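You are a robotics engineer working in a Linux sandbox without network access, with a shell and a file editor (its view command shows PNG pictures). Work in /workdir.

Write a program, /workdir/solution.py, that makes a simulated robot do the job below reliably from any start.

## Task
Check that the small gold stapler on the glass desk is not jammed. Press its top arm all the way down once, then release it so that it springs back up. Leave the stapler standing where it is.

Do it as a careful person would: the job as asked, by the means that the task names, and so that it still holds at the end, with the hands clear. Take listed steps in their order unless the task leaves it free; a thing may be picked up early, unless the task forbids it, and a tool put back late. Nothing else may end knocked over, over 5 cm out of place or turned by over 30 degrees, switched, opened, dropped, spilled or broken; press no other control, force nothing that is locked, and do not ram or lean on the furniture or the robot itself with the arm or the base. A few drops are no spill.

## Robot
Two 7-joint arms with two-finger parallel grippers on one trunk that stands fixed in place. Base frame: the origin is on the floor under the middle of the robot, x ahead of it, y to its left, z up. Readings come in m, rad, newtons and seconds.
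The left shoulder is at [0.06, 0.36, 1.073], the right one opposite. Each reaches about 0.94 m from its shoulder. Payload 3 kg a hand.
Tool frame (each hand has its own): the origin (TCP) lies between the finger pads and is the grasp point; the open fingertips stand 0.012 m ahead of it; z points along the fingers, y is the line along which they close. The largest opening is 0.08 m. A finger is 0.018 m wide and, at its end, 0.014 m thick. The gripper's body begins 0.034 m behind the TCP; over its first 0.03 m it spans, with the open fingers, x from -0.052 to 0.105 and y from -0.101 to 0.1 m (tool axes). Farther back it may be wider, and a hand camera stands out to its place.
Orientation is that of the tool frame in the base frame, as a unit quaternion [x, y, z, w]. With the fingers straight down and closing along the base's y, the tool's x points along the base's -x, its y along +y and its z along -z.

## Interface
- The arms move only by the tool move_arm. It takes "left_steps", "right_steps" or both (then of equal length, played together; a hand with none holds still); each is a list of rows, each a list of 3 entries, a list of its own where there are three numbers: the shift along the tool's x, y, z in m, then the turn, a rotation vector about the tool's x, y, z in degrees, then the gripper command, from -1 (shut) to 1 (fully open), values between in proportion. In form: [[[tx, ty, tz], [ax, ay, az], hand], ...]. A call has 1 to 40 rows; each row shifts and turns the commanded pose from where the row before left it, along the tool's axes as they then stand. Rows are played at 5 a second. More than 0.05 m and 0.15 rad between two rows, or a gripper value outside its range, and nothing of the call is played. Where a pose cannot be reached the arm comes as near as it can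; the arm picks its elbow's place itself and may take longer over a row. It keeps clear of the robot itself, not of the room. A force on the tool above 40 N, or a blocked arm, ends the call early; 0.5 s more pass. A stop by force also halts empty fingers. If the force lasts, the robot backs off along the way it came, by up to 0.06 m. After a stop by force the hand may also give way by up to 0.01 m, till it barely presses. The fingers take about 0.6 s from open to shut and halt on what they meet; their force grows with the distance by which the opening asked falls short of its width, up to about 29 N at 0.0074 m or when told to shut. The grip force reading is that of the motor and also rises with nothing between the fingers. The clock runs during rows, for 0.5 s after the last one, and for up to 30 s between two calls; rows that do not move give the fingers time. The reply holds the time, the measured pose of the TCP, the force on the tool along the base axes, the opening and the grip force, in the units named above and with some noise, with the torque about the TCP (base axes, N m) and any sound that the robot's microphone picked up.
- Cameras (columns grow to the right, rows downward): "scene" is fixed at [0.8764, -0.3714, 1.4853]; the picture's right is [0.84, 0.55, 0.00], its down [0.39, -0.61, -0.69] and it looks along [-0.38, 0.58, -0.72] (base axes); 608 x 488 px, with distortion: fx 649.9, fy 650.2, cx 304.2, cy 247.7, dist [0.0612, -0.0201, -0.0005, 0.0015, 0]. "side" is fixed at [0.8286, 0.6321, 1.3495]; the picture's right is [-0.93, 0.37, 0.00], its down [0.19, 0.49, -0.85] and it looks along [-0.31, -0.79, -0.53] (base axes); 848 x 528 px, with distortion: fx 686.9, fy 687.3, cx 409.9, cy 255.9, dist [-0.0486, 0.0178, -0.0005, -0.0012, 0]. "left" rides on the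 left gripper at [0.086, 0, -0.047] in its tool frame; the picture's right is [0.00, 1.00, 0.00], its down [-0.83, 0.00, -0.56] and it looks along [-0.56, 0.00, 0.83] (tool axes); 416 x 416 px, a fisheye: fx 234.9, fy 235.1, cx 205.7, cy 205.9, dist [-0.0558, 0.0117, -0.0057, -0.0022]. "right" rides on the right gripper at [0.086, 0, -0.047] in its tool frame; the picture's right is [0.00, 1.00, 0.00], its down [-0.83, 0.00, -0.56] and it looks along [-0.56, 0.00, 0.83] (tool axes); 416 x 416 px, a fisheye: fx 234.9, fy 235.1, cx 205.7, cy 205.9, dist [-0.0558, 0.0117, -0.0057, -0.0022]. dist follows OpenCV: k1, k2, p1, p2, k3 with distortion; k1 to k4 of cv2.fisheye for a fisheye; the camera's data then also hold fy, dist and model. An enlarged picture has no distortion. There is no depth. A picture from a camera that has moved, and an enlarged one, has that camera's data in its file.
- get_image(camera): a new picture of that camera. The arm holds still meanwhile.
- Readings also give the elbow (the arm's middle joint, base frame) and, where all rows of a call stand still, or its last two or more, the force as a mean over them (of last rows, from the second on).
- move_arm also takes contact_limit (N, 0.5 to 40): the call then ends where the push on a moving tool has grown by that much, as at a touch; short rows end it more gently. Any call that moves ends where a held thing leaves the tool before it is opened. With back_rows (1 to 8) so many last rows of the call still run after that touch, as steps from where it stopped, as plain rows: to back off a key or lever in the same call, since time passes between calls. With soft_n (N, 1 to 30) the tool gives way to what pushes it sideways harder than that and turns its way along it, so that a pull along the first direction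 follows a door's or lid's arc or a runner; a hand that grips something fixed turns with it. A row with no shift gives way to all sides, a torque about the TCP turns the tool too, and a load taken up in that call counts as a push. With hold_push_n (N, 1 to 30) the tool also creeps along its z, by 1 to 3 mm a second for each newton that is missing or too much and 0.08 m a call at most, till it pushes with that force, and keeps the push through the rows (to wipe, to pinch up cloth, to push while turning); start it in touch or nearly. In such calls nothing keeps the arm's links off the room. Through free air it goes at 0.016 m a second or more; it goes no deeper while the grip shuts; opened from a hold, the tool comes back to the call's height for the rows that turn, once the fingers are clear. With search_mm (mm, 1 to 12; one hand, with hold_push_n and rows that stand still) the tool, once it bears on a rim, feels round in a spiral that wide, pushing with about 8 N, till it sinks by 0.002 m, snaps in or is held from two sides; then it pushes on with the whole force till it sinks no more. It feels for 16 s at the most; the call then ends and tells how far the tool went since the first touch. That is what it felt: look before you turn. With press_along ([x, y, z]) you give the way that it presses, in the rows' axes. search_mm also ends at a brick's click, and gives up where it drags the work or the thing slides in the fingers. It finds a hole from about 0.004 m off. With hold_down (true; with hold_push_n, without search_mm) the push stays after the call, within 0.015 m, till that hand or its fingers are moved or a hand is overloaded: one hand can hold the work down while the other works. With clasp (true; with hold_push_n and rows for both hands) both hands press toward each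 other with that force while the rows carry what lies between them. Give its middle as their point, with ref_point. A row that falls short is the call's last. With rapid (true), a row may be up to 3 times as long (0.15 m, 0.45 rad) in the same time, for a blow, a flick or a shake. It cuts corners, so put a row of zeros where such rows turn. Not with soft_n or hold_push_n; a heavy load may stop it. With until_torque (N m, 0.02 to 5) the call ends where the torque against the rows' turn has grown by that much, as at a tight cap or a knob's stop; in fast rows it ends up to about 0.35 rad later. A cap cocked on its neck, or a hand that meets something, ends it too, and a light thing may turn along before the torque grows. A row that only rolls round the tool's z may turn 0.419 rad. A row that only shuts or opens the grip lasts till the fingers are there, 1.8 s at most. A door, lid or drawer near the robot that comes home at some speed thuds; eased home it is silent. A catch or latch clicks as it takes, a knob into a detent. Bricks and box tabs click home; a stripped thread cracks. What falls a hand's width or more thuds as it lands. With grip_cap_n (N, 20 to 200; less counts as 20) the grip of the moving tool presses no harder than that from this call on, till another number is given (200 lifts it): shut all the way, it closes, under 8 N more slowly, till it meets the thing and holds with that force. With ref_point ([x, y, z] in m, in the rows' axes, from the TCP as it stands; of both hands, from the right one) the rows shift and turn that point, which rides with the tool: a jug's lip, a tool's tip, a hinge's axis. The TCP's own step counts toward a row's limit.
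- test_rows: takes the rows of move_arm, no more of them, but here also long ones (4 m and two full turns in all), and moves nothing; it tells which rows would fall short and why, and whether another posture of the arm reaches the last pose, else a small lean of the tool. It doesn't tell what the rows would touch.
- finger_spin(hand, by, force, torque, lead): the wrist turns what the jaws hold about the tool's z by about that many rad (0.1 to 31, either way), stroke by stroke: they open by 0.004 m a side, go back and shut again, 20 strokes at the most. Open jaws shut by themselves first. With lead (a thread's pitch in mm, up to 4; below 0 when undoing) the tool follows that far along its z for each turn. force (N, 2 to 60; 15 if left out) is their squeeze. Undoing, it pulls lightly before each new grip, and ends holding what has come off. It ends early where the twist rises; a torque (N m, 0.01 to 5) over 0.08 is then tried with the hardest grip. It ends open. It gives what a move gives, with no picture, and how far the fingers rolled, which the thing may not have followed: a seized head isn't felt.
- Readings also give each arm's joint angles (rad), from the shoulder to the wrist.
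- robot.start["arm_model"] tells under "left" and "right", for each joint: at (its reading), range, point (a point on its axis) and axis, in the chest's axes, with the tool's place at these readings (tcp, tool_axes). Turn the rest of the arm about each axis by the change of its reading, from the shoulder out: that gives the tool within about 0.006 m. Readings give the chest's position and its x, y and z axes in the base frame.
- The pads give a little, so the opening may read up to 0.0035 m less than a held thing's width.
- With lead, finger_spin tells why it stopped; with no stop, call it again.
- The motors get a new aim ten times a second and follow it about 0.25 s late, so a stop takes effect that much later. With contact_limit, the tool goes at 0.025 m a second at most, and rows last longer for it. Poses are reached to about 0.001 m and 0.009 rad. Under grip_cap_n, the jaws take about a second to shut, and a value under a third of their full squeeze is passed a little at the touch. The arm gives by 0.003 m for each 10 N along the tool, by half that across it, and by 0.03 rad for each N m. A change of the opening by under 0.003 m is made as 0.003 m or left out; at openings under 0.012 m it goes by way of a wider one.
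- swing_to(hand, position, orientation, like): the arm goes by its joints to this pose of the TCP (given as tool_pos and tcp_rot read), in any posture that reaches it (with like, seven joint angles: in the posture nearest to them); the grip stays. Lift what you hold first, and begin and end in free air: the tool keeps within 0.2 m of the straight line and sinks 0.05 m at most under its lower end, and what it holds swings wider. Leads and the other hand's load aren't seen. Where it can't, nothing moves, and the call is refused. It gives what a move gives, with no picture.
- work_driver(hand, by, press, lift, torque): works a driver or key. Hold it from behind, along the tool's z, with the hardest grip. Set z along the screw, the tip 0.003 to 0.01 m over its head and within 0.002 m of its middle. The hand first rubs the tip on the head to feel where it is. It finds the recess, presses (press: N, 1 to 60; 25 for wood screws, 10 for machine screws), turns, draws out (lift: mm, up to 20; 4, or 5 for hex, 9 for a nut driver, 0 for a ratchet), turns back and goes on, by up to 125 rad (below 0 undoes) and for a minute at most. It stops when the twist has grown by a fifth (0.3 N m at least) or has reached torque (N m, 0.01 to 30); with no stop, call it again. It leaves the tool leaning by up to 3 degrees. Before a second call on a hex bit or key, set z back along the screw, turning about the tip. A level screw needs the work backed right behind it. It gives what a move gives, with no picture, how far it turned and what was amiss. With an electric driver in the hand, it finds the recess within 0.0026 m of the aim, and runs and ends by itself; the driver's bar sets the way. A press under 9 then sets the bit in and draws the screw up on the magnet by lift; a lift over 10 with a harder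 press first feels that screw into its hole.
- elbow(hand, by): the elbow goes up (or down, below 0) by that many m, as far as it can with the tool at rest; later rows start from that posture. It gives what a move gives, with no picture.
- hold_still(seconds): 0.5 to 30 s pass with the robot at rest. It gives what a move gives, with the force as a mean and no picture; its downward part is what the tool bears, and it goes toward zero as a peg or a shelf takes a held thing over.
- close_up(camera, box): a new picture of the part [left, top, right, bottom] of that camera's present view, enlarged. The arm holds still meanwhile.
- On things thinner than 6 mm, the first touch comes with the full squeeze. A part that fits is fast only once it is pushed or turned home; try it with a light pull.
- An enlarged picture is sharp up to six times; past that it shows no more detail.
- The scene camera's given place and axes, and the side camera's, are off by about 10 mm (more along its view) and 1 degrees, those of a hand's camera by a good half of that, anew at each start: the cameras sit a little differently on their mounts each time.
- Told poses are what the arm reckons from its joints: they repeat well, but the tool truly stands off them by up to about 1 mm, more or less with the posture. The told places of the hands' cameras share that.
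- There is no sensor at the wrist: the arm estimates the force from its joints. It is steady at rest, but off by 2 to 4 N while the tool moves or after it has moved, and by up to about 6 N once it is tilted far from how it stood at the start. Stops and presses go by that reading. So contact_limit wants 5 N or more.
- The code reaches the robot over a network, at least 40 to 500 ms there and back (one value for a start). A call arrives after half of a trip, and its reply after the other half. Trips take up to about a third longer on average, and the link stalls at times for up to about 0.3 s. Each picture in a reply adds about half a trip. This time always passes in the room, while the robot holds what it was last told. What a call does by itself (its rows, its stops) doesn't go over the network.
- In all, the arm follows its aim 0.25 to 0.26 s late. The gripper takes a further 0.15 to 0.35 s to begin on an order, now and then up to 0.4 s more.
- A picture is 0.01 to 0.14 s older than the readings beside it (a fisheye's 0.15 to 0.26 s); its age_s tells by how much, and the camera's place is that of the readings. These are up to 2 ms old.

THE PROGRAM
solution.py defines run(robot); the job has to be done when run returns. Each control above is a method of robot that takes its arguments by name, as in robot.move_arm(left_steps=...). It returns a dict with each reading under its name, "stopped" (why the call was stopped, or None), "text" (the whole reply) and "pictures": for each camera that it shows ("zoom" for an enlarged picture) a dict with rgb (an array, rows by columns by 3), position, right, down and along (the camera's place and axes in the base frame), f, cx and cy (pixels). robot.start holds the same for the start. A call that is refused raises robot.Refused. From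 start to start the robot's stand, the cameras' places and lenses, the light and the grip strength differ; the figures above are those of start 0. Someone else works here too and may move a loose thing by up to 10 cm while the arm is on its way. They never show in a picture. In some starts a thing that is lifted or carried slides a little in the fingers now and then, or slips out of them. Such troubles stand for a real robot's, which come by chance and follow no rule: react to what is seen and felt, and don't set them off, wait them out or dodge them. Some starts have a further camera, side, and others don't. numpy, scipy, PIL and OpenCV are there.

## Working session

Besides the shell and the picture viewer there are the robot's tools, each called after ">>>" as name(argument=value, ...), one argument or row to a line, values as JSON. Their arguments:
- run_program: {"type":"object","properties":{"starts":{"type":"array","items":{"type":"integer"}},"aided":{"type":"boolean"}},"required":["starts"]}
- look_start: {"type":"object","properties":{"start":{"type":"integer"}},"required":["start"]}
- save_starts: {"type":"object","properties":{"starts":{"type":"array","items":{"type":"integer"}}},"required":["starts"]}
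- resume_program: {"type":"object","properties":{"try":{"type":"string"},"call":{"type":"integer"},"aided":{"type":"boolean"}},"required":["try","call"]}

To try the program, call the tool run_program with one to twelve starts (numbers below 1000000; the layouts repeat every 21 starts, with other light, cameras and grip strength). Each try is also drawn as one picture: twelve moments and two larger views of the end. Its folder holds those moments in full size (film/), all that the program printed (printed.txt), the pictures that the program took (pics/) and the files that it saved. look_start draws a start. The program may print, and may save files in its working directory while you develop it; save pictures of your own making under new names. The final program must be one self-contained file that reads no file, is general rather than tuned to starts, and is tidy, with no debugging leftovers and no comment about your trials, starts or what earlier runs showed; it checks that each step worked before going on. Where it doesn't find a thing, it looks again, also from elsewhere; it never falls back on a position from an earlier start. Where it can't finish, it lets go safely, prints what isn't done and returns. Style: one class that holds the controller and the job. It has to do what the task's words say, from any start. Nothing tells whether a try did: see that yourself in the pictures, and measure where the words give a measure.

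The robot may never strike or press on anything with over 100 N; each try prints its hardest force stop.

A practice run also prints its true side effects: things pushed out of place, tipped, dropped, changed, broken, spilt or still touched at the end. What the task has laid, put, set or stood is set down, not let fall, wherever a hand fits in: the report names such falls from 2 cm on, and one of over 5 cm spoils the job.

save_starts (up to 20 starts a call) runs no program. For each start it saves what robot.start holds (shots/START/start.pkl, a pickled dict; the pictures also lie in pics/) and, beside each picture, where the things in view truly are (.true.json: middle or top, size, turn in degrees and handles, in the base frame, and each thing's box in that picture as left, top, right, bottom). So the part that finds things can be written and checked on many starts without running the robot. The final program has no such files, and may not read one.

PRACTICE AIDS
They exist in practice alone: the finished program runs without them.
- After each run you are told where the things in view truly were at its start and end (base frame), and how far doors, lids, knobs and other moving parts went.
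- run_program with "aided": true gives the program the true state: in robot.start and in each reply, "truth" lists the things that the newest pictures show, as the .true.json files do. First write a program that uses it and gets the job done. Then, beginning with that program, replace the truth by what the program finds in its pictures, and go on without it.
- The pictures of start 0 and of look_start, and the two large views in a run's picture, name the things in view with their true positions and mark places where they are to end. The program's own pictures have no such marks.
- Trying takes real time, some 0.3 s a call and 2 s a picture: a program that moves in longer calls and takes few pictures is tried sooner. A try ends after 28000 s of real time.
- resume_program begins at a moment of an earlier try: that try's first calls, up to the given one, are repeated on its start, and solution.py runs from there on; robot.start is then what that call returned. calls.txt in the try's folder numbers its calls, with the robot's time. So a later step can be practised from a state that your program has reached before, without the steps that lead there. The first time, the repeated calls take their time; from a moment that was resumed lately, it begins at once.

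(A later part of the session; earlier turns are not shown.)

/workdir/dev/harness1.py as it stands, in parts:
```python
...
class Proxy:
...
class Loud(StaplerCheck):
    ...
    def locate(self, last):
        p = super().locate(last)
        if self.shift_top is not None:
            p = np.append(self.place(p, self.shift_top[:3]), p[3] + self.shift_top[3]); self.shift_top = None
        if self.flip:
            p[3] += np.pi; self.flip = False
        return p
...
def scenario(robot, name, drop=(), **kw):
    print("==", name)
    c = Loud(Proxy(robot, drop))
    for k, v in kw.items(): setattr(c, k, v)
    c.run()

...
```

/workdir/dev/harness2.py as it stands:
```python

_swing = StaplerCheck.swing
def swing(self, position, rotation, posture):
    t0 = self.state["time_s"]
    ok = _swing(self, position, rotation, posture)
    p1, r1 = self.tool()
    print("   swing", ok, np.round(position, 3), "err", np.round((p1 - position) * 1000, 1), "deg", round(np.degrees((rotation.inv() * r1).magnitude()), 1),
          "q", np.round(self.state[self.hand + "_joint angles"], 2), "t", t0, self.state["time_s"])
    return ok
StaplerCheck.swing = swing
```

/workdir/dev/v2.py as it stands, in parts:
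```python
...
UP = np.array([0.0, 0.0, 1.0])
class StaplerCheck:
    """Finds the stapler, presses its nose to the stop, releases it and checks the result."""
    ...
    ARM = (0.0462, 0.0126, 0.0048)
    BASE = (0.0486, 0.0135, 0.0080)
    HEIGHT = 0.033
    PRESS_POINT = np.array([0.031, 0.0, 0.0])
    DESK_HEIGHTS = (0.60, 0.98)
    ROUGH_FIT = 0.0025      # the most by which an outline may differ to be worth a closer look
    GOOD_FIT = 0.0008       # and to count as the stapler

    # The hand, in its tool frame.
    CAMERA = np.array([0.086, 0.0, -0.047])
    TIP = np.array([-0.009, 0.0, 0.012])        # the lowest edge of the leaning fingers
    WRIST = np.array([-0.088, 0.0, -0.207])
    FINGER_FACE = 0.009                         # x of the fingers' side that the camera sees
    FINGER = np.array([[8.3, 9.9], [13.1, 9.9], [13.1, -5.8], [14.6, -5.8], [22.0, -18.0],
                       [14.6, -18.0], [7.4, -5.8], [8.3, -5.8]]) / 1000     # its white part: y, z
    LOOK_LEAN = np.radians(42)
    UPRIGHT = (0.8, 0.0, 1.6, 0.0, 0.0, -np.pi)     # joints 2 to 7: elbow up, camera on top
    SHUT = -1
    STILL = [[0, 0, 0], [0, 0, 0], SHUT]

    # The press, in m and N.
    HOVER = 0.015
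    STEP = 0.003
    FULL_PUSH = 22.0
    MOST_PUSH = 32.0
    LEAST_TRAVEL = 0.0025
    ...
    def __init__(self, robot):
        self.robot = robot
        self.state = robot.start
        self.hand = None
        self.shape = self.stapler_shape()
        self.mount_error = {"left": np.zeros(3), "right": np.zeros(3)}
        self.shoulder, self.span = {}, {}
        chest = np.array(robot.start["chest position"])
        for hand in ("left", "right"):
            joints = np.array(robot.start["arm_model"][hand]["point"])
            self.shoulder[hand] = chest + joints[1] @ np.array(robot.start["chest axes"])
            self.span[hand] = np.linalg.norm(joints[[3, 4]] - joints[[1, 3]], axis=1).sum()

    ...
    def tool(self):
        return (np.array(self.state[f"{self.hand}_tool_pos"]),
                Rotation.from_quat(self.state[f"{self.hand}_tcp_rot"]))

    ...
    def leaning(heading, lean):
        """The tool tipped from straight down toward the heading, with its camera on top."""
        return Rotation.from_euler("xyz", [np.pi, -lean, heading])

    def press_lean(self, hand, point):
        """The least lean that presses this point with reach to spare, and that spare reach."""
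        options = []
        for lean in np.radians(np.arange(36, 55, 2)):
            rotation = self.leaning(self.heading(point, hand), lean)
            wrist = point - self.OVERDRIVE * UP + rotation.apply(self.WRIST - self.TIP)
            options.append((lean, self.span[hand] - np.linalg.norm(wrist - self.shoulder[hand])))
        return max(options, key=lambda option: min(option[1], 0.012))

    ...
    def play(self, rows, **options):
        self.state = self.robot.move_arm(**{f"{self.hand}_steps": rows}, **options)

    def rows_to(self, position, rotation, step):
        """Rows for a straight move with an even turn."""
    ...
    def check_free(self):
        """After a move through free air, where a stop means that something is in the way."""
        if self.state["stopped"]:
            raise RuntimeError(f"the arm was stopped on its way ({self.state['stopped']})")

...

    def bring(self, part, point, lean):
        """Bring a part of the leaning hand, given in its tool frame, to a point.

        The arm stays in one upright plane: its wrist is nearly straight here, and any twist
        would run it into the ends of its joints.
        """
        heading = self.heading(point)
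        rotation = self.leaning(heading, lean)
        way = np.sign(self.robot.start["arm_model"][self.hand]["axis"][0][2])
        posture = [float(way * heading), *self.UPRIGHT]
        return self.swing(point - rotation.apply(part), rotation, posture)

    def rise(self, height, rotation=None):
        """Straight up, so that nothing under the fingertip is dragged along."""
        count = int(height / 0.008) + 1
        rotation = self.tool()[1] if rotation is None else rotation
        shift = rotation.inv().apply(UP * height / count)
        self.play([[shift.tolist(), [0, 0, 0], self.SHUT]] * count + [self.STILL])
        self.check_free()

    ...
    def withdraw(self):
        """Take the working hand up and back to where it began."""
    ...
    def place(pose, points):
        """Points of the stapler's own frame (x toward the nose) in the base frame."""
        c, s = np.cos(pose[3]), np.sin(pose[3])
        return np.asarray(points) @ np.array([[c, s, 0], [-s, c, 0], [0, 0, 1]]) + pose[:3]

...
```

>>> run_program(
  starts=[0,13],
  aided=true,
)

```text
start 0: the program ran to its end; ended at 54 s after 30 calls; force stops 0; side effects: none; picture: runs/010_start0/film.png
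truly, at the start (base frame, m): stapler arm middle [0.839, 0.049, 0.786], turned to -0.0 degrees (shut 0.0, open 5.0)
truly, at the end (base frame, m): stapler arm middle [0.84, 0.049, 0.786], turned to -0.0 degrees (shut 0.0, open 5.0)
truly, parts that move: stapler arm turns from 0 (shut) to 5 (open) degrees: -0 at the start, -0 to 4.6 on the way, -0 at the end; microphone plug release tab slides from 0 (shut) to 2 (open) mm: -0 at the start, -0 to -0 on the way, -0 at the end; microphone arm turns from 0 (shut) to 120 (open) degrees: 0 at the start, 0 to 0 on the way, 0 at the end; next button slides from 0 (shut) to 2 (open) mm: -0 at the start, -0 to -0 on the way, -0 at the end; record button slides from 0 (shut) to 2 (open) mm: -0 at the start, -0 to -0 on the way, -0 at the end; back button slides from 0 (shut) to 2 (open) mm: -0 at the start, -0 to -0 on the way, -0 at the end; level fader slides from 0 (shut) to 100 (open) mm: 8 at the start, 8 to 8 on the way, 8 at the end; phones knob turns from 0 (shut) to 270 (open) degrees: 90 at the start, 90 to 90 on the way, 90 at the end
== plain
   swing True [0.573 0.169 0.98 ] err [0.  0.5 0.2] deg 0.2 q [ 1.18  0.1  -0.95  2.6  -0.53 -0.28 -2.66] t 5.8 10.5
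  side left [0.816 0.037 0.768 1.055] -> [0.84  0.046 0.793 4.187] True
   swing True [0.791 0.066 0.871] err [-0.   0.3  0.1] deg 0.2 q [ 0.38  0.83 -0.01  1.67 -0.09 -0.09 -3.06] t 10.5 14.1
  top -> [0.8394 0.0513 0.7924 4.1993]
   swing True [0.824 0.024 0.867] err [-0.9 -1.3  0.8] deg 0.3 q [ 0.35  0.96  0.07  1.36 -0.17  0.2  -3.02] t 14.1 17.7
  hover True None
  press ('sprang back', np.float64(0.0048000000000000265), 22.55) t 41.5
   swing True [0.791 0.071 0.87 ] err [0.1 0.2 0.2] deg 0.2 q [ 0.36  0.83  0.    1.68 -0.08 -0.1  -3.07] t 41.5 42.8
  top -> [0.8393 0.0513 0.7916 4.1982]
Done: the arm went down 4.8 mm to its stop under 23 N and sprang back. The stapler is not jammed and stands within 0.1 mm of where it was.
   swing True [0.464 0.261 1.034] err [0.2 0.  0. ] deg 0.2 q [ 0.07 -0.36  0.16  2.54  0.07  0.96  0.18] t 48.6 53.9

start 13: the program ran to its end; ended at 53 s after 32 calls; force stops 0; side effects: none; picture: runs/010_start13/film.png
truly, at the start (base frame, m): stapler arm middle [0.889, 0.099, 0.786], turned to -0.0 degrees (shut 0.0, open 5.0)
truly, at the end (base frame, m): stapler arm middle [0.89, 0.099, 0.786], turned to -0.0 degrees (shut 0.0, open 5.0)
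truly, parts that move: stapler arm turns from 0 (shut) to 5 (open) degrees: -0 at the start, -0 to 4.6 on the way, -0 at the end; microphone plug release tab slides from 0 (shut) to 2 (open) mm: -0 at the start, -0 to -0 on the way, -0 at the end; microphone arm turns from 0 (shut) to 120 (open) degrees: 0 at the start, 0 to 0 on the way, 0 at the end; level fader slides from 0 (shut) to 100 (open) mm: 8 at the start, 8 to 8 on the way, 8 at the end; phones knob turns from 0 (shut) to 270 (open) degrees: 90 at the start, 90 to 90 on the way, 90 at the end; phone side button slides from 0 (shut) to 1 (open) mm: -0 at the start, -0 to -0 on the way, -0 at the end; mouse menu button slides from 0 (shut) to 1 (open) mm: -0 at the start, -0 to -0 on the way, -0 at the end; pan knob turns from 0 (shut) to 270 (open) degrees: 135 at the start, 135 to 135 on the way, 135 at the end
== plain
   swing True [0.666 0.221 0.981] err [ 0.2 -0.4  0.3] deg 0.4 q [ 0.3   0.24 -0.22  2.3  -0.86 -0.19 -2.36] t 4.2 8.7
  side left [0.887 0.105 0.799 1.05 ] -> [0.89  0.103 0.792 4.184] True
   swing True [0.835 0.12  0.869] err [ 0.  -0.1  0.2] deg 0.1 q [ 0.28  0.9   0.01  1.55 -0.11 -0.04 -3.05] t 8.7 11.5
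  top -> [0.8892 0.0994 0.7936 4.1939]
   swing True [0.874 0.072 0.869] err [-0.3 -0.2 -0. ] deg 0.3 q [ 0.24  1.07  0.13  1.16 -0.26  0.3  -2.98] t 11.5 15.6
  hover True None
  press ('sprang back', np.float64(0.006099999999999994), 24.91) t 41.4
   swing True [0.835 0.116 0.871] err [ 0.  -0.2  0.1] deg 0.1 q [ 0.28  0.9   0.01  1.54 -0.11 -0.03 -3.05] t 41.4 42.8
  top -> [0.8898 0.0996 0.7934 4.1963]
Done: the arm went down 6.1 mm to its stop under 25 N and sprang back. The stapler is not jammed and stands within 0.7 mm of where it was.
   swing True [0.454 0.259 1.081] err [-0.2  0.4  0. ] deg 0.3 q [ 0.09 -0.44  0.15  2.5   0.08  1.09  0.19] t 47.9 53.1
```

```bash
cd /workdir && python - <<'EOF'
p='/workdir/dev/v2.py'
s=open(p).read()
def rep(a,b):
    global s
    assert s.count(a)==1, (s.count(a), a)
    s=s.replace(a,b)
rep('''    UPRIGHT = (0.8, 0.0, 1.6, 0.0, 0.0, -np.pi)     # joints 2 to 7: elbow up, camera on top
''','')
rep('''    # The hand, in its tool frame.
''','''    # The arm: by how much the elbow's offset tilts the upper arm and the forearm, in rad.
    ELBOW_TILTS = (0.255, 0.212)

    # The hand, in its tool frame.
''')
rep("self.shoulder, self.span = {}, {}", "self.shoulder, self.links = {}, {}")
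rep("self.span[hand] = np.linalg.norm(joints[[3, 4]] - joints[[1, 3]], axis=1).sum()",
    "self.links[hand] = np.linalg.norm(joints[[3, 4]] - joints[[1, 3]], axis=1)")
rep('''            options.append((lean, self.span[hand] - np.linalg.norm(wrist - self.shoulder[hand])))
''','''            spare = self.links[hand].sum() - np.linalg.norm(wrist - self.shoulder[hand])
            options.append((lean, spare))
''')
a=s.index("    def bring(self, part, point, lean):")
b=s.index("    def rise(self")
s=s[:a]+'''    def bring(self, part, point, lean):
        """Bring a part of the leaning hand, given in its tool frame, to a point.

        The arm stays in one upright plane, elbow up: its wrist is nearly straight here, so a
        twisted posture would soon run into the ends of its joints.
        """
        heading = self.heading(point)
        rotation = self.leaning(heading, lean)
        wrist = point + rotation.apply(self.WRIST - part) - self.shoulder[self.hand]
        reach, links = np.linalg.norm(wrist), self.links[self.hand]
        cosines = (reach ** 2 + links ** 2 - links[::-1] ** 2) / (2 * reach * links)
        bends = np.arccos(np.clip(cosines, -1, 1)) + self.ELBOW_TILTS
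        upper, fore = np.arccos(wrist[2] / reach) + bends * [-1, 1]
        way = np.sign(self.robot.start["arm_model"][self.hand]["axis"][0][2])
        posture = np.array([way * heading, upper, 0, fore - upper, 0, np.pi - fore - lean, -np.pi])
        return self.swing(point - rotation.apply(part), rotation, posture.tolist())

'''+s[b:]
open(p,'w').write(s)
EOF
cat dev/v2.py dev/harness1.py dev/harness2.py > solution.py; cat dev/collect1.py | head -60; python - <<'EOF'
import json
print(json.dumps(json.load(open('/workdir/shots/1/pics/000_side.true.json')))[:1500])
EOF
```

```text
import numpy as np, pickle, cv2
from scipy.spatial.transform import Rotation as R

def pose(r,h): return np.array(r[h+'_tool_pos']), R.from_quat(r[h+'_tcp_rot'])
def rows(p0,r0,p1,r1,g,step=0.03,turn=0.12):
    rv=(r0.inv()*r1).as_rotvec()
    n=max(1,int(np.ceil(max(np.linalg.norm(p1-p0)/step,np.linalg.norm(rv)/turn))))
    out=[];r=r0
    for k in range(n):
        out.append([r.inv().apply((p1-p0)/n).tolist(),np.degrees(rv/n).tolist(),g]); r=r*R.from_rotvec(rv/n)
    return out
def lean(az,t):
    z=np.array([np.sin(t)*np.cos(az),np.sin(t)*np.sin(az),-np.cos(t)])
    x=np.array([np.cos(t)*np.cos(az),np.cos(t)*np.sin(az),np.sin(t)])
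    return R.from_matrix(np.column_stack([x,np.cross(z,x),z]))
def proj(p,X):
    c=np.array([p['right'],p['down'],p['along']])@(X-p['position'])
    K=np.array([[p['f'],0,p['cx']],[0,p['fy'],p['cy']],[0,0,1]])
    return cv2.fisheye.projectPoints(c.reshape(1,1,3),np.zeros(3),np.zeros(3),K,np.array(p['dist']))[0].ravel()
def run(robot):
    log=[]; st={}
    def show(r,tag,q=False):
        log.append((tag,r))
        a=[t for t in r['truth'] if t['name']=='stapler arm']
        if a:
            a=a[0]
            if 'C' in st and np.linalg.norm(st['C']-a['centre'])>0.005: print('MOVED',tag,r.get('time_s'),st['C'],a['centre'],a['axis'],r.get('left_tool_pos'))
            st['C']=np.array(a['centre']); st['H']=np.array(a['handles'][0]); st['now']=a['now']
        if q: print(tag,r['stopped'],r.get('left_tool_pos'),r.get('left_mean force'),st['now'],st['C'])
        return r
    s=show(robot.start,'start')
    az=np.arctan2(st['H'][1]-0.36,st['H'][0]-0.06)
    r=robot.move_arm(left_steps=[[[0,0,0],[0,0,20],-1]]*9); show(r,'roll')
    p,q=pose(r,'left')
    Q=lean(az,np.radians(42))
    u=np.array([np.cos(az),np.sin(az),0]); w=np.array([-u[1],u[0],0])
    cam=Q.apply([0.086,0,-0.047]); tip=Q.apply([-0.009,0,0.012])
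    still=[[[0,0,0],[0,0,0],-1]]
    for k,(back,side,up) in enumerate([(0.22,0,0.27),(0.16,0,0.17),(0.03,0,0.25),(0.02,0,0.16)]):
        P=st['C']+[0,0,0.007+up]-back*u+side*w-cam
        r=robot.move_arm(left_steps=rows(p,q,P,Q,-1)+still); show(r,f'go{k}'); p,q=P,Q
        r=show(robot.get_image(camera='left'),f'img{k}')
        x,y=proj(r['pictures']['left'],st['C']); h=235*0.075/np.hypot(back,up)
        x=np.clip(x,h,416-h); y=np.clip(y,h,416-h)
        show(robot.close_up(camera='left',box=[int(x-h),int(y-h),int(x+h),int(y+h)]),f'zoom{k}')
        if k==1: show(robot.close_up(camera='left',box=[136,256,276,396]),'fingers')
    for _ in range(3):
        H=st['H']
        P=H+[0,0,0.03]-tip
        r=robot.move_arm(left_steps=rows(p,q,P,Q,-1,step=0.02)+still); show(r,'hover'); p=P
        show(robot.get_image(camera='left'),'img_hover')
        if np.linalg.norm(H-st['H'])<0.003: break
    P=H+[0,0,0.006]-tip
    r=robot.move_arm(left_steps=rows(p,q,P,Q,-1,step=0.01)+still*2); show(r,f'near {P[2]:.4f}',1); p=P
    show(robot.get_image(camera='left'),'img_near')
    for k in range(13):
        P=p+[0,0,-0.003]
        r=robot.move_arm(left_steps=rows(p,q,P,Q,-1)+still*2); show(r,f'step {P[2]:.4f}',1); p=P
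        if r['stopped'] or abs(r['left_wrist_force'][2])>28: break
    show(robot.get_image(camera='left'),'img_down')
{"time_s": 0.0, "things": [{"name": "stapler arm", "centre": [0.889, 0.099, 0.786], "handles": [[0.874, 0.071, 0.793]], "moves": "turns", "axis": [0.87, -0.5, 0.0], "pivot": [0.91, 0.134, 0.778], "now": -0.0, "shut_open": [0.0, 5.0], "box": [545, 372, 608, 429]}, {"name": "small stapler", "centre": [0.89, 0.1, 0.771], "size": [0.027, 0.098, 0.022], "yaw": -30.0, "tilt": 0, "foot_top_z": [0.76, 0.782], "box": [542, 387, 608, 440]}]}
```

>>> run_program(
  starts=[1,2,3],
  aided=true,
)

```text
start 1: the program ran to its end; ended at 425 s after 259 calls; force stops 0; side effects: none; picture: runs/011_start1/film.png
truly, at the start (base frame, m): stapler arm middle [0.889, 0.099, 0.786], turned to -0.0 degrees (shut 0.0, open 5.0); small stapler middle [0.89, 0.1, 0.771], turned -30.0 degrees
truly, at the end (base frame, m): stapler arm middle [0.889, 0.1, 0.786], turned to -0.0 degrees (shut 0.0, open 5.0); small stapler middle [0.89, 0.101, 0.771], turned -29.0 degrees
truly, parts that move: stapler arm turns from 0 (shut) to 5 (open) degrees: -0 at the start, -0 to 4.6 on the way, -0 at the end; microphone plug release tab slides from 0 (shut) to 2 (open) mm: -0 at the start, -0 to -0 on the way, -0 at the end; microphone arm turns from 0 (shut) to 120 (open) degrees: 0 at the start, 0 to 0 on the way, 0 at the end; next button slides from 0 (shut) to 2 (open) mm: -0 at the start, -0 to -0 on the way, -0 at the end; record button slides from 0 (shut) to 2 (open) mm: -0 at the start, -0 to -0 on the way, -0 at the end; play button slides from 0 (shut) to 2 (open) mm: -0 at the start, -0 to -0 on the way, -0 at the end; loop button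 slides from 0 (shut) to 2 (open) mm: -0 at the start, -0 to -0 on the way, -0 at the end; stop button slides from 0 (shut) to 2 (open) mm: -0 at the start, -0 to -0 on the way, -0 at the end
 26 N and sprang back. The stapler is not jammed and stands within 0.8 mm of where it was.
   swing True [0.553 0.315 1.008] err [-0.3  0.3  0.5] deg 0.3 q [ 0.25 -0.08 -0.16  2.33 -0.01  0.89  0.08] t 314.7 319.8
== wrong end
   swing True [0.662 0.211 0.98 ] err [-0.2 -0.4  0.1] deg 0.2 q [ 0.25  0.22 -0.03  2.39 -0.09 -0.2  -3.06] t 323.0 328.1
  side left [0.885 0.093 0.798 1.051] -> [0.884 0.099 0.789 4.203] True
   swing True [0.83  0.116 0.866] err [-0.1 -0.2  0.4] deg 0.3 q [ 0.31  0.89 -0.    1.57 -0.02 -0.04 -3.13] t 328.1 331.3
  top -> [0.8901 0.0995 0.7949 4.1951]
   swing True [0.906 0.126 0.87 ] err [0.2 0.2 0.5] deg 0.2 q [ 0.26  1.13  0.02  1.04 -0.04  0.34 -3.12] t 331.3 335.8
  hover True None
  press ('stiff', np.float64(0.0005999999999999339), 25.39) t 356.0
   swing True [0.665 0.217 0.98 ] err [-0.8  0.2  0.4] deg 0.1 q [ 0.26  0.22 -0.05  2.38 -0.15 -0.2  -3.01] t 356.0 358.9
  side left [0.89  0.1   0.795 7.337] -> [0.887 0.097 0.782 4.213] True
   swing True [0.835 0.114 0.86 ] err [ 0.4 -0.4 -0.1] deg 0.3 q [ 0.3   0.92  0.    1.53 -0.04 -0.04 -3.11] t 358.9 362.0
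  top -> [0.8898 0.0995 0.794  4.1952]
   swing True [0.875 0.072 0.869] err [-0.4 -0.3 -0.4] deg 0.2 q [ 0.32  1.07  0.03  1.16 -0.06  0.29 -3.1 ] t 362.0 365.2
  hover True None
  press ('sprang back', np.float64(0.006099999999999994), 25.03) t 389.9
   swing True [0.836 0.116 0.871] err [-0.2 -0.6  0.1] deg 0.2 q [ 0.28  0.9   0.01  1.54 -0.09 -0.03 -3.06] t 389.9 391.2
  top -> [0.8885 0.0991 0.7923 4.2021]
Done: the arm went down 6.1 mm to its stop under 25 N and sprang back. The stapler is not jammed and stands within 1.4 mm of where it was.
   swing True [0.553 0.315 1.008] err [0.6 0.4 0.3] deg 0.3 q [ 0.28 -0.08 -0.19  2.33 -0.01  0.89  0.08] t 396.1 401.1
== right hand
   swing False [0.669 0.179 0.98 ] err [ -75.9 -322.    -2.5] deg 141.5 q [ 0.31  0.19  0.08  2.08 -0.02  0.87  0.4 ] t 405.8 405.8
  side right [0.885 0.093 0.799 1.057] -> None False
   swing True [0.571 0.148 0.98 ] err [ 0.4 -0.9  0.2] deg 0.3 q [ 0.77  0.45  0.    2.01 -0.09 -0.05 -3.07] t 405.8 411.2
  side right [0.872 0.029 0.683 1.1  ] -> [0.884 0.102 0.786 4.201] True
   swing True [0.807 0.059 0.864] err [-0.3  0.4  0.2] deg 0.1 q [ 0.48  1.05  0.04  1.26 -0.13  0.09 -3.04] t 411.2 413.9
  top -> [0.8879 0.1013 0.7911 4.2032]
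Not done: the stapler is out of reach
   swing True [ 0.593 -0.143  0.978] err [0.4 0.  0. ] deg 0.1 q [ 0.36  0.19  0.03  2.08 -0.01  0.88  0.39] t 419.2 424.7

start 2: the program ran to its end; ended at 457 s after 278 calls; force stops 0; side effects: none; picture: runs/011_start2/film.png
truly, at the start (base frame, m): stapler arm middle [0.889, 0.049, 0.786], turned to -0.0 degrees (shut 0.0, open 5.0)
truly, at the end (base frame, m): stapler arm middle [0.889, 0.049, 0.786], turned to -0.0 degrees (shut 0.0, open 5.0)
truly, parts that move: stapler arm turns from 0 (shut) to 5 (open) degrees: -0 at the start, -0 to 4.6 on the way, -0 at the end; microphone plug release tab slides from 0 (shut) to 2 (open) mm: -0 at the start, -0 to -0 on the way, -0 at the end; microphone arm turns from 0 (shut) to 120 (open) degrees: 0 at the start, 0 to 0 on the way, 0 at the end; level fader slides from 0 (shut) to 100 (open) mm: 8 at the start, 8 to 8 on the way, 8 at the end; phones knob turns from 0 (shut) to 270 (open) degrees: 90 at the start, 90 to 90 on the way, 90 at the end; phone side button slides from 0 (shut) to 1 (open) mm: -0 at the start, -0 to -0 on the way, -0 at the end; mouse menu button slides from 0 (shut) to 1 (open) mm: -0 at the start, -0 to -0 on the way, -0 at the end; pan knob turns from 0 (shut) to 270 (open) degrees: 135 at the start, 135 to 135 on the way, 135 at the end
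4
   swing True [0.839 0.066 0.871] err [0.2 0.2 0.1] deg 0.1 q [ 0.33  0.95  0.02  1.44 -0.12  0.02 -3.05] t 397.4 398.9
  top -> [0.8897 0.0475 0.7942 4.1938]
Done: the arm went down 6.6 mm to its stop under 25 N and sprang back. The stapler is not jammed and stands within 1.1 mm of where it was.
   swing True [0.554 0.203 1.052] err [0.4 0.3 0.2] deg 0.0 q [ 0.45 -0.06 -0.14  2.2  -0.02  1.01  0.31] t 404.0 409.4
== right hand
   swing False [0.669 0.134 0.981] err [ -56.5 -374.5   66.4] deg 143.6 q [ 0.13  0.08  0.08  2.04 -0.01  1.03  0.22] t 413.5 413.5
  side right [0.897 0.039 0.781 1.054] -> None False
   swing True [ 0.612 -0.24   1.047] err [0.2 0.1 0. ] deg 0.0 q [ 0.13  0.08  0.08  2.04 -0.01  1.03  0.22] t 413.5 414.4
   swing True [0.686 0.192 1.051] err [-0.   0.1  0.3] deg 0.1 q [ 0.22  0.14  0.04  2.27 -0.06  0.   -3.09] t 415.4 420.8
   swing True [0.554 0.203 1.052] err [ 0.3  0.  -0.2] deg 0.2 q [ 0.37 -0.06 -0.06  2.2  -0.01  1.01  0.31] t 420.8 426.9
   swing False [0.678 0.131 0.981] err [ -65.3 -371.    66.4] deg 144.2 q [ 0.13  0.08  0.08  2.04 -0.01  1.03  0.22] t 427.9 427.9
  side right [0.888 0.046 0.807 1.057] -> None False
   swing True [ 0.612 -0.24   1.047] err [0.2 0.2 0. ] deg 0.0 q [ 0.13  0.08  0.08  2.04 -0.01  1.03  0.22] t 427.9 428.8
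   swing True [0.708 0.36  1.051] err [0.2 0.2 0.2] deg 0.2 q [-0.01  0.14  0.    2.27 -0.03  0.01 -3.12] t 429.8 435.2
   swing True [0.554 0.203 1.052] err [0.1 0.  0.2] deg 0.4 q [ 0.32 -0.06 -0.01  2.2  -0.01  1.01  0.3 ] t 435.2 441.7
   swing False [0.677 0.129 0.981] err [ -64.5 -369.3   66.4] deg 144.2 q [ 0.13  0.08  0.08  2.04 -0.01  1.03  0.22] t 442.7 442.7
  side right [0.89  0.045 0.804 1.062] -> None False
   swing True [ 0.685 -0.192  1.051] err [-0.4 -0.2  0.6] deg 0.2 q [ 0.2   0.13  0.06  2.27 -0.02  0.   -3.13] t 442.7 448.1
   swing False [0.666 0.133 0.981] err [  18.6 -325.3   70.6] deg 23.9 q [ 0.2   0.13  0.06  2.27 -0.02  0.   -3.13] t 448.1 448.1
  side right [0.886 0.044 0.794 1.059] -> None False
   swing True [ 0.707 -0.36   1.051] err [-0.1 -0.3 -0.1] deg 0.1 q [ 0.    0.14  0.    2.27  0.    0.   -3.14] t 448.1 450.5
   swing False [0.668 0.121 0.981] err [  39.7 -481.7   69.9] deg 38.5 q [ 0.    0.14  0.    2.27  0.    0.   -3.14] t 450.5 450.5
  side right [0.884 0.035 0.801 1.062] -> None False
Not done: the stapler was not found
   swing True [ 0.612 -0.24   1.047] err [0.4 0.6 0.4] deg 0.2 q [ 0.19  0.08  0.03  2.04 -0.    1.03  0.22] t 450.5 456.9

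start 3: the program ran to its end; ended at 480 s after 273 calls; force stops 0; side effects: none; picture: runs/011_start3/film.png
truly, at the start (base frame, m): stapler arm middle [0.839, 0.049, 0.786], turned to -0.0 degrees (shut 0.0, open 5.0); small stapler middle [0.84, 0.05, 0.771], turned -30.0 degrees
truly, at the end (base frame, m): stapler arm middle [0.839, 0.05, 0.786], turned to -0.0 degrees (shut 0.0, open 5.0); small stapler middle [0.839, 0.051, 0.771], turned -29.0 degrees
truly, parts that move: stapler arm turns from 0 (shut) to 5 (open) degrees: -0 at the start, -0 to 4.6 on the way, -0 at the end; microphone plug release tab slides from 0 (shut) to 2 (open) mm: -0 at the start, -0 to -0 on the way, -0 at the end; mouse menu button slides from 0 (shut) to 1 (open) mm: -0 at the start, -0 to -0 on the way, -0 at the end; microphone arm turns from 0 (shut) to 120 (open) degrees: 0 at the start, 0 to 0 on the way, 0 at the end; level fader slides from 0 (shut) to 100 (open) mm: 8 at the start, 8 to 8 on the way, 8 at the end; phones knob turns from 0 (shut) to 270 (open) degrees: 90 at the start, 90 to 90 on the way, 90 at the end; phone side button slides from 0 (shut) to 1 (open) mm: -0 at the start, -0 to -0 on the way, -0 at the end; pan knob turns from 0 (shut) to 270 (open) degrees: 135 at the start, 135 to 135 on the way, 135 at the end
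 stop under 25 N and sprang back. The stapler is not jammed and stands within 0.5 mm of where it was.
   swing True [0.49  0.169 1.033] err [0.  0.6 0.1] deg 0.2 q [ 0.41 -0.19  0.01  2.4   0.01  0.92  0.4 ] t 423.4 429.0
== right hand
   swing False [0.604 0.151 0.98 ] err [  -9.3 -331.6   53.4] deg 139.8 q [ 0.23  0.09  0.1   2.06 -0.01  1.    0.33] t 432.9 432.9
  side right [0.839 0.054 0.77  1.06 ] -> None False
   swing False [0.513 0.101 0.98 ] err [  82.4 -282.2   53.4] deg 137.6 q [ 0.23  0.09  0.1   2.06 -0.01  1.    0.33] t 432.9 432.9
  side right [ 0.811 -0.01   0.689  1.118] -> None False
   swing True [ 0.595 -0.181  1.034] err [ 0.   0.1 -0.3] deg 0.0 q [ 0.23  0.09  0.1   2.06 -0.01  1.    0.33] t 432.9 434.1
   swing True [0.686 0.192 1.05 ] err [ 0.2 -0.3  0.2] deg 0.3 q [ 0.24  0.14  0.02  2.27  0.    0.01 -3.14] t 435.2 440.8
   swing True [0.49  0.169 1.033] err [0.5 0.  0. ] deg 0.2 q [ 0.35 -0.19  0.07  2.4   0.02  0.92  0.39] t 440.8 447.9
   swing False [0.632 0.139 0.98 ] err [ -37.6 -320.4   53.4] deg 141.7 q [ 0.23  0.09  0.1   2.06 -0.01  1.    0.33] t 449.0 449.0
  side right [0.848 0.049 0.796 1.041] -> None False
   swing True [ 0.595 -0.181  1.034] err [ 0.   0.1 -0.3] deg 0.0 q [ 0.23  0.09  0.1   2.06 -0.01  1.    0.33] t 449.0 450.0
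   swing True [0.708 0.36  1.05 ] err [-0.   0.4 -0.1] deg 0.1 q [-0.13  0.14  0.12  2.27 -0.08  0.   -3.08] t 451.1 456.7
   swing True [0.49  0.169 1.033] err [-0.1  0.3 -0.1] deg 0.2 q [ 0.37 -0.19  0.04  2.39  0.02  0.93  0.39] t 456.7 463.6
   swing False [0.629 0.14  0.98 ] err [ -33.7 -320.8   53.4] deg 141.5 q [ 0.23  0.09  0.1   2.06 -0.01  1.    0.33] t 464.7 464.7
  side right [0.845 0.051 0.796 1.051] -> None False
   swing True [ 0.685 -0.192  1.05 ] err [0.2 0.5 0.5] deg 0.2 q [ 0.23  0.14  0.03  2.27 -0.03  0.   -3.11] t 464.7 470.4
   swing False [0.622 0.14  0.98 ] err [  63.4 -331.9   70.5] deg 26.8 q [ 0.23  0.14  0.03  2.27 -0.03  0.   -3.11] t 470.4 470.4
  side right [0.843 0.05  0.79  1.053] -> None False
   swing True [ 0.707 -0.36   1.05 ] err [-0.3 -0.5 -0.1] deg 0.3 q [-0.01  0.14  0.02  2.27  0.04  0.   -3.18] t 470.4 473.1
   swing False [0.624 0.137 0.98 ] err [  82.8 -497.7   69.9] deg 41.2 q [-0.01  0.14  0.02  2.27  0.04  0.   -3.18] t 473.1 473.1
  side right [0.844 0.047 0.792 1.05 ] -> None False
Not done: the stapler was not found
   swing True [ 0.595 -0.181  1.034] err [-0.1  0.1  0.5] deg 0.3 q [ 0.29  0.09  0.04  2.06 -0.01  1.    0.33] t 473.1 480.1
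```

```bash
cd /workdir && cp dev/v1.py solution.py; for s in 1 2 3; do echo "##### $s"; grep -E "^==|Done|Not done|swing False|hover False|press \('(m|st|b)" runs/011_start$s/printed.txt | cut -c1-120 | head -24; done; grep -i "swing" runs/011_start2/calls.txt | tail -12; python - <<'EOF'
import re,glob,numpy as np
q=[]
for f in glob.glob('/workdir/runs/011_*/printed.txt'):
    for l in open(f):
        m=re.search(r'swing True.* q \[(.*?)\]',l)
        if m: q.append([float(x) for x in m.group(1).split()])
q=np.array(q); q=q[q[:,6]<-1.5]
print(len(q), q.min(0), q.max(0))
EOF
```

```text
##### 1
== no fixed cameras
Done: the arm went down 5.7 mm to its stop under 24 N and sprang back. The stapler is not jammed and stands within 1.2 m
== scene only
Done: the arm went down 5.7 mm to its stop under 23 N and sprang back. The stapler is not jammed and stands within 0.8 m
== off 8 mm across
  hover False None
Done: the arm went down 6.4 mm to its stop under 23 N and sprang back. The stapler is not jammed and stands within 0.7 m
== off 9 cm
  hover False None
Done: the arm went down 5.6 mm to its stop under 25 N and sprang back. The stapler is not jammed and stands within 1.4 m
== off after hover 4 cm
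  press ('missed', 0.0, -2.19) t 275.1
Done: the arm went down 6.3 mm to its stop under 26 N and sprang back. The stapler is not jammed and stands within 0.8 m
== wrong end
  press ('stiff', np.float64(0.0005999999999999339), 25.39) t 356.0
Done: the arm went down 6.1 mm to its stop under 25 N and sprang back. The stapler is not jammed and stands within 1.4 m
== right hand
   swing False [0.669 0.179 0.98 ] err [ -75.9 -322.    -2.5] deg 141.5 q [ 0.31  0.19  0.08  2.08 -0.02  0.87  0.4 ] t 
Not done: the stapler is out of reach
##### 2
== no fixed cameras
Done: the arm went down 6.4 mm to its stop under 25 N and sprang back. The stapler is not jammed and stands within 0.3 m
== scene only
Done: the arm went down 6.1 mm to its stop under 24 N and sprang back. The stapler is not jammed and stands within 0.7 m
== off 8 mm across
  hover False None
Done: the arm went down 5.8 mm to its stop under 24 N and sprang back. The stapler is not jammed and stands within 0.2 m
== off 9 cm
  hover False None
Done: the arm went down 5.9 mm to its stop under 24 N and sprang back. The stapler is not jammed and stands within 1.0 m
== off after hover 4 cm
  press ('missed', 0.0, 1.47) t 280.6
Done: the arm went down 6.3 mm to its stop under 26 N and sprang back. The stapler is not jammed and stands within 1.1 m
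== wrong end
  press ('stiff', np.float64(0.00029999999999996696), 25.16) t 362.1
Done: the arm went down 6.6 mm to its stop under 25 N and sprang back. The stapler is not jammed and stands within 1.1 m
== right hand
   swing False [0.669 0.134 0.981] err [ -56.5 -374.5   66.4] deg 143.6 q [ 0.13  0.08  0.08  2.04 -0.01  1.03  0.22] t 
   swing False [0.678 0.131 0.981] err [ -65.3 -371.    66.4] deg 144.2 q [ 0.13  0.08  0.08  2.04 -0.01  1.03  0.22] t 
   swing False [0.677 0.129 0.981] err [ -64.5 -369.3   66.4] deg 144.2 q [ 0.13  0.08  0.08  2.04 -0.01  1.03  0.22] t 
   swing False [0.666 0.133 0.981] err [  18.6 -325.3   70.6] deg 23.9 q [ 0.2   0.13  0.06  2.27 -0.02  0.   -3.13] t 4
   swing False [0.668 0.121 0.981] err [  39.7 -481.7   69.9] deg 38.5 q [ 0.    0.14  0.    2.27  0.    0.   -3.14] t 4
Not done: the stapler was not found
##### 3
== no fixed cameras
Done: the arm went down 5.8 mm to its stop under 25 N and sprang back. The stapler is not jammed and stands within 1.3 m
== scene only
Done: the arm went down 6.0 mm to its stop under 23 N and sprang back. The stapler is not jammed and stands within 0.4 m
== off 8 mm across
  hover False None
Done: the arm went down 5.0 mm to its stop under 26 N and sprang back. The stapler is not jammed and stands within 0.6 m
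== off 9 cm
  hover False None
Done: the arm went down 5.2 mm to its stop under 25 N and sprang back. The stapler is not jammed and stands within 0.7 m
== off after hover 4 cm
  press ('missed', 0.0, 0.55) t 294.4
Done: the arm went down 5.2 mm to its stop under 23 N and sprang back. The stapler is not jammed and stands within 0.2 m
== wrong end
  press ('stiff', np.float64(0.00040000000000006697), 22.520000000000003) t 379.8
Done: the arm went down 6.3 mm to its stop under 25 N and sprang back. The stapler is not jammed and stands within 0.5 m
== right hand
   swing False [0.604 0.151 0.98 ] err [  -9.3 -331.6   53.4] deg 139.8 q [ 0.23  0.09  0.1   2.06 -0.01  1.    0.33] t 
   swing False [0.513 0.101 0.98 ] err [  82.4 -282.2   53.4] deg 137.6 q [ 0.23  0.09  0.1   2.06 -0.01  1.    0.33] t 
   swing False [0.632 0.139 0.98 ] err [ -37.6 -320.4   53.4] deg 141.7 q [ 0.23  0.09  0.1   2.06 -0.01  1.    0.33] t 
   swing False [0.629 0.14  0.98 ] err [ -33.7 -320.8   53.4] deg 141.5 q [ 0.23  0.09  0.1   2.06 -0.01  1.    0.33] t 
   swing False [0.622 0.14  0.98 ] err [  63.4 -331.9   70.5] deg 26.8 q [ 0.23  0.14  0.03  2.27 -0.03  0.   -3.11] t 4
   swing False [0.624 0.137 0.98 ] err [  82.8 -497.7   69.9] deg 41.2 q [-0.01  0.14  0.02  2.27  0.04  0.   -3.18] t 4
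Not done: the stapler was not found
230 372.1 s swing_to
249 398.9 s swing_to
252 409.4 s swing_to
257 414.4 s swing_to
259 420.8 s swing_to
261 426.9 s swing_to
263 428.8 s swing_to
265 435.2 s swing_to
267 441.7 s swing_to
269 448.1 s swing_to
271 450.5 s swing_to
273 456.9 s swing_to
121 [-0.13 -0.03 -0.25  1.04 -0.29 -0.31 -3.18] [ 0.77  1.19  0.12  2.74  0.04  0.34 -2.88]
```

```bash
cd /workdir && python - <<'EOF'
p='/workdir/dev/v2.py'
s=open(p).read()
def rep(a,b):
    global s
    assert s.count(a)==1, (s.count(a), a)
    s=s.replace(a,b)
rep('''        return self.swing(point - rotation.apply(part), rotation, posture.tolist())
''','''        goal = point - rotation.apply(part), rotation, posture.tolist()
        return self.swing(*goal) or (self.make_room() and self.swing(*goal))

    def make_room(self):
        """Take the idle hand aside, in front of its own shoulder. False if it is there already."""
        idle = "right" if self.hand == "left" else "left"
        aside = self.shoulder[idle][1] - self.state[f"{idle}_tool_pos"][1]
        if abs(aside) < 0.02:
            return False
        shift = Rotation.from_quat(self.state[f"{idle}_tcp_rot"]).inv().apply([0, aside / 12, 0])
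        rows = [[shift.tolist(), [0, 0, 0], self.SHUT]] * 12
        self.state = self.robot.move_arm(**{f"{idle}_steps": rows})
        self.check_free()
        return True
''')
open(p,'w').write(s)
EOF
cat > dev/harness4.py <<'EOF'

def push(robot, start, way, length):
    """Test set-up: shove the stapler with the shut fingers."""
    c = StaplerCheck(Proxy(robot))
    pose = c.locate(None)
    a = c.place(pose, start); a[2] = pose[2] - 0.021
    d = c.place(pose, way) - pose[:3]
    lean = max(c.press_lean(c.hand, a + 0.02 * UP)[0], c.press_lean(c.hand, a + d * length + 0.02 * UP)[0])
    c.bring(c.TIP, a + 0.07 * UP, lean)
    rot = c.tool()[1]
    c.play(c.rows_to(a - rot.apply(c.TIP), rot, 0.008), contact_limit=10)
    c.play(c.rows_to(a + d * length - rot.apply(c.TIP), rot, 0.005))
    c.play(c.rows_to(c.tool()[0] - d * 0.01, rot, 0.005))
    c.rise(0.06); c.withdraw()

def truth(robot):
    for cam in ("side", "scene"):
        for t in robot.get_image(camera=cam)["truth"]:
            if t["name"] == "stapler arm":
                print("TRUE", t["centre"], t["axis"], t["handles"]); return

def run(robot):
    push(robot, np.array([-0.07, 0, 0]), np.array([1.0, 0, 0]), 0.10); truth(robot)
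    scenario(robot, "shifted toward the nose")
    for k in range(3):
        push(robot, np.array([0.036, -0.035, 0]), np.array([0, 1.0, 0]), 0.055); truth(robot)
        scenario(robot, f"turned {k}")
EOF
cat dev/v2.py dev/harness1.py dev/harness4.py > solution.py
```

```text
(no output)
```

>>> run_program(
  starts=[0,1,2],
  aided=true,
)

```text
start 0: the program ran to its end; ended at 349 s after 178 calls; force stops 0; side effects: stapler was pushed out of place; picture: runs/012_start0/film.png
truly, at the start (base frame, m): stapler arm middle [0.839, 0.049, 0.786], turned to -0.0 degrees (shut 0.0, open 5.0)
truly, at the end (base frame, m): stapler arm middle [0.896, -0.011, 0.786], turned to -0.0 degrees (shut 0.0, open 5.0)
truly, parts that move: stapler arm turns from 0 (shut) to 5 (open) degrees: -0 at the start, -0 to 4.6 on the way, -0 at the end; microphone plug release tab slides from 0 (shut) to 2 (open) mm: -0 at the start, -0 to -0 on the way, -0 at the end; microphone arm turns from 0 (shut) to 120 (open) degrees: 0 at the start, 0 to 0 on the way, 0 at the end; next button slides from 0 (shut) to 2 (open) mm: -0 at the start, -0 to -0 on the way, -0 at the end; record button slides from 0 (shut) to 2 (open) mm: -0 at the start, -0 to -0 on the way, -0 at the end; back button slides from 0 (shut) to 2 (open) mm: -0 at the start, -0 to -0 on the way, -0 at the end; level fader slides from 0 (shut) to 100 (open) mm: 8 at the start, 8 to 8 on the way, 8 at the end; phones knob turns from 0 (shut) to 270 (open) degrees: 90 at the start, 90 to 90 on the way, 90 at the end
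TRUE [0.815, -0.04, 0.786] [0.94, -0.35, 0.0] [[0.804, -0.069, 0.793]]
== shifted toward the nose
  side left [ 0.816 -0.048  0.785  1.224] -> [ 0.812 -0.04   0.798  4.356] True
  top -> [ 0.8152 -0.0374  0.7916  4.3631]
  hover True None
  press ('sprang back', np.float64(0.006299999999999972), 24.23) t 82.8
  top -> [ 0.8154 -0.0379  0.7914  4.3659]
Done: the arm went down 6.3 mm to its stop under 24 N and sprang back. The stapler is not jammed and stands within 0.5 mm of where it was.
TRUE [0.849, -0.045, 0.786] [0.99, 0.16, 0.0] [[0.854, -0.076, 0.793]]
== turned 0
  side right [ 0.837 -0.005  0.832 -1.482] -> [ 0.84  -0.042  0.791 -1.403] True
  top -> [ 0.8471 -0.0438  0.794  -1.4146]
  hover True None
  press ('sprang back', np.float64(0.005099999999999993), 22.59) t 175.1
  top -> [ 0.8472 -0.0435  0.7923  4.8716]
Done: the arm went down 5.1 mm to its stop under 23 N and sprang back. The stapler is not jammed and stands within 0.4 mm of where it was.
TRUE [0.878, -0.033, 0.786] [0.79, 0.61, 0.0] [[0.897, -0.058, 0.793]]
== turned 1
  side right [ 0.869 -0.032  0.795 -0.907] -> [ 0.87  -0.031  0.794 -0.917] True
  top -> [ 0.8763 -0.0322  0.7948 -0.908 ]
  hover True None
  press ('sprang back', np.float64(0.006000000000000005), 23.990000000000002) t 271.9
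  top -> [ 0.8761 -0.0326  0.7948  5.3678]
Done: the arm went down 6.0 mm to its stop under 24 N and sprang back. The stapler is not jammed and stands within 0.4 mm of where it was.
TRUE [0.896, -0.011, 0.786] [0.45, 0.89, 0.0] [[0.925, -0.026, 0.793]]
== turned 2
  side right [ 8.850e-01 -2.000e-03  8.040e-01  2.723e+00] -> [ 0.89  -0.009  0.793 -0.473] True
  top -> [ 0.8942 -0.011   0.7944  5.8138]
Not done: the stapler is out of reach

start 1: the program ran to its end; ended at 350 s after 181 calls; force stops 0; side effects: stapler was pushed out of place; picture: runs/012_start1/film.png
truly, at the start (base frame, m): stapler arm middle [0.889, 0.099, 0.786], turned to -0.0 degrees (shut 0.0, open 5.0); small stapler middle [0.89, 0.1, 0.771], turned -30.0 degrees
truly, at the end (base frame, m): stapler arm middle [0.912, 0.009, 0.786], turned to -0.0 degrees (shut 0.0, open 5.0); small stapler middle [0.912, 0.01, 0.771], turned 21.0 degrees
truly, parts that move: stapler arm turns from 0 (shut) to 5 (open) degrees: -0 at the start, -0 to 4.6 on the way, -0 at the end; microphone plug release tab slides from 0 (shut) to 2 (open) mm: -0 at the start, -0 to -0 on the way, -0 at the end; microphone arm turns from 0 (shut) to 120 (open) degrees: 0 at the start, 0 to 0 on the way, 0 at the end; next button slides from 0 (shut) to 2 (open) mm: -0 at the start, -0 to -0 on the way, -0 at the end; record button slides from 0 (shut) to 2 (open) mm: -0 at the start, -0 to -0 on the way, -0 at the end; play button slides from 0 (shut) to 2 (open) mm: -0 at the start, -0 to -0 on the way, -0 at the end; loop button slides from 0 (shut) to 2 (open) mm: -0 at the start, -0 to -0 on the way, -0 at the end; stop button slides from 0 (shut) to 2 (open) mm: -0 at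 the start, -0 to -0 on the way, -0 at the end
TRUE [0.865, 0.009, 0.786] [0.91, -0.41, 0.0] [[0.852, -0.02, 0.793]]
== shifted toward the nose
  side right [ 8.610e-01 -1.000e-03  8.020e-01  1.148e+00] -> [0.86  0.013 0.785 4.3  ] True
  top -> [0.8637 0.0106 0.7917 4.2925]
  hover True None
  press ('sprang back', np.float64(0.005199999999999982), 22.549999999999997) t 74.2
  top -> [0.8631 0.0092 0.7899 4.2951]
Done: the arm went down 5.2 mm to its stop under 23 N and sprang back. The stapler is not jammed and stands within 1.5 mm of where it was.
TRUE [0.895, 0.003, 0.786] [1.0, 0.05, 0.0] [[0.897, -0.029, 0.793]]
== turned 0
  side right [ 8.900e-01 -1.000e-03  7.950e-01 -1.519e+00] -> [0.889 0.008 0.786 4.772] True
  top -> [8.9410e-01 4.5000e-03 7.9220e-01 4.7657e+00]
  hover True None
  press ('sprang back', np.float64(0.005199999999999982), 25.82) t 159.8
  top -> [8.9360e-01 3.6000e-03 7.9170e-01 4.7647e+00]
Done: the arm went down 5.2 mm to its stop under 26 N and sprang back. The stapler is not jammed and stands within 1.0 mm of where it was.
TRUE [0.912, 0.009, 0.786] [0.94, 0.35, 0.0] [[0.923, -0.021, 0.793]]
== turned 1
  side left [0.907 0.003 0.797 1.934] -> [0.907 0.009 0.783 5.089] True
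  top -> [0.9112 0.0087 0.7936 5.0873]
  side right [0.911 0.009 0.794 5.087] -> [0.906 0.016 0.786 5.085] True
  top -> [0.9108 0.0093 0.7925 5.0784]
Not done: the stapler is out of reach
TRUE [0.912, 0.009, 0.786] [0.94, 0.35, 0.0] [[0.923, -0.021, 0.793]]
== turned 2
  side left [0.907 0.003 0.797 1.934] -> [0.907 0.009 0.783 5.084] True
  top -> [0.9119 0.0094 0.7949 5.0834]
  side right [0.912 0.009 0.795 5.083] -> [0.907 0.015 0.783 5.084] True
  top -> [ 0.9106  0.009   0.7909 -1.1991]
Not done: the stapler is out of reach

start 2: the program ran to its end; ended at 282 s after 153 calls; force stops 0; side effects: stapler was pushed out of place; picture: runs/012_start2/film.png
truly, at the start (base frame, m): stapler arm middle [0.889, 0.049, 0.786], turned to -0.0 degrees (shut 0.0, open 5.0)
truly, at the end (base frame, m): stapler arm middle [0.921, -0.032, 0.786], turned to -0.0 degrees (shut 0.0, open 5.0)
truly, parts that move: stapler arm turns from 0 (shut) to 5 (open) degrees: -0 at the start, -0 to 4.6 on the way, -0 at the end; microphone plug release tab slides from 0 (shut) to 2 (open) mm: -0 at the start, -0 to -0 on the way, -0 at the end; microphone arm turns from 0 (shut) to 120 (open) degrees: 0 at the start, 0 to 0 on the way, 0 at the end; record button slides from 0 (shut) to 2 (open) mm: -0 at the start, -0 to -0 on the way, -0 at the end; level fader slides from 0 (shut) to 100 (open) mm: 8 at the start, 8 to 8 on the way, 8 at the end; phones knob turns from 0 (shut) to 270 (open) degrees: 90 at the start, 90 to 90 on the way, 90 at the end; phone side button slides from 0 (shut) to 1 (open) mm: -0 at the start, -0 to -0 on the way, -0 at the end; mouse menu button slides from 0 (shut) to 1 (open) mm: -0 at the start, -0 to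 -0 on the way, -0 at the end
TRUE [0.865, -0.037, 0.786] [0.93, -0.36, 0.0] [[0.854, -0.067, 0.793]]
== shifted toward the nose
  side right [ 0.853 -0.037  0.777  1.204] -> [ 0.867 -0.04   0.788  4.347] True
  top -> [ 0.8645 -0.0362  0.7933  4.3486]
  hover True None
  press ('sprang back', np.float64(0.006099999999999994), 24.290000000000003) t 75.0
  top -> [ 0.8646 -0.0367  0.7915  4.3513]
Done: the arm went down 6.1 mm to its stop under 24 N and sprang back. The stapler is not jammed and stands within 0.5 mm of where it was.
TRUE [0.896, -0.042, 0.786] [0.99, 0.16, 0.0] [[0.901, -0.073, 0.793]]
== turned 0
  side right [ 0.871 -0.045  0.759  1.804] -> [ 0.894 -0.044  0.792 -1.389] True
  top -> [ 0.8955 -0.0407  0.7938  4.8863]
  hover True None
  press ('sprang back', np.float64(0.00649999999999995), 23.09) t 160.5
  top -> [ 0.8953 -0.0399  0.7935  4.8886]
Done: the arm went down 6.5 mm to its stop under 23 N and sprang back. The stapler is not jammed and stands within 0.9 mm of where it was.
TRUE [0.921, -0.032, 0.786] [0.83, 0.56, 0.0] [[0.939, -0.058, 0.793]]
== turned 1
  side right [ 0.909 -0.032  0.778  2.207] -> [ 0.918 -0.034  0.791  5.309] True
  top -> [ 0.9196 -0.0313  0.7948  5.3157]
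Not done: the stapler is out of reach
TRUE [0.921, -0.032, 0.786] [0.83, 0.56, 0.0] [[0.939, -0.058, 0.793]]
== turned 2
  side right [ 0.907 -0.032  0.775  2.207] -> [ 0.918 -0.033  0.789 -0.962] True
  top -> [ 0.9193 -0.0303  0.7954  5.3199]
Not done: the stapler is out of reach
```

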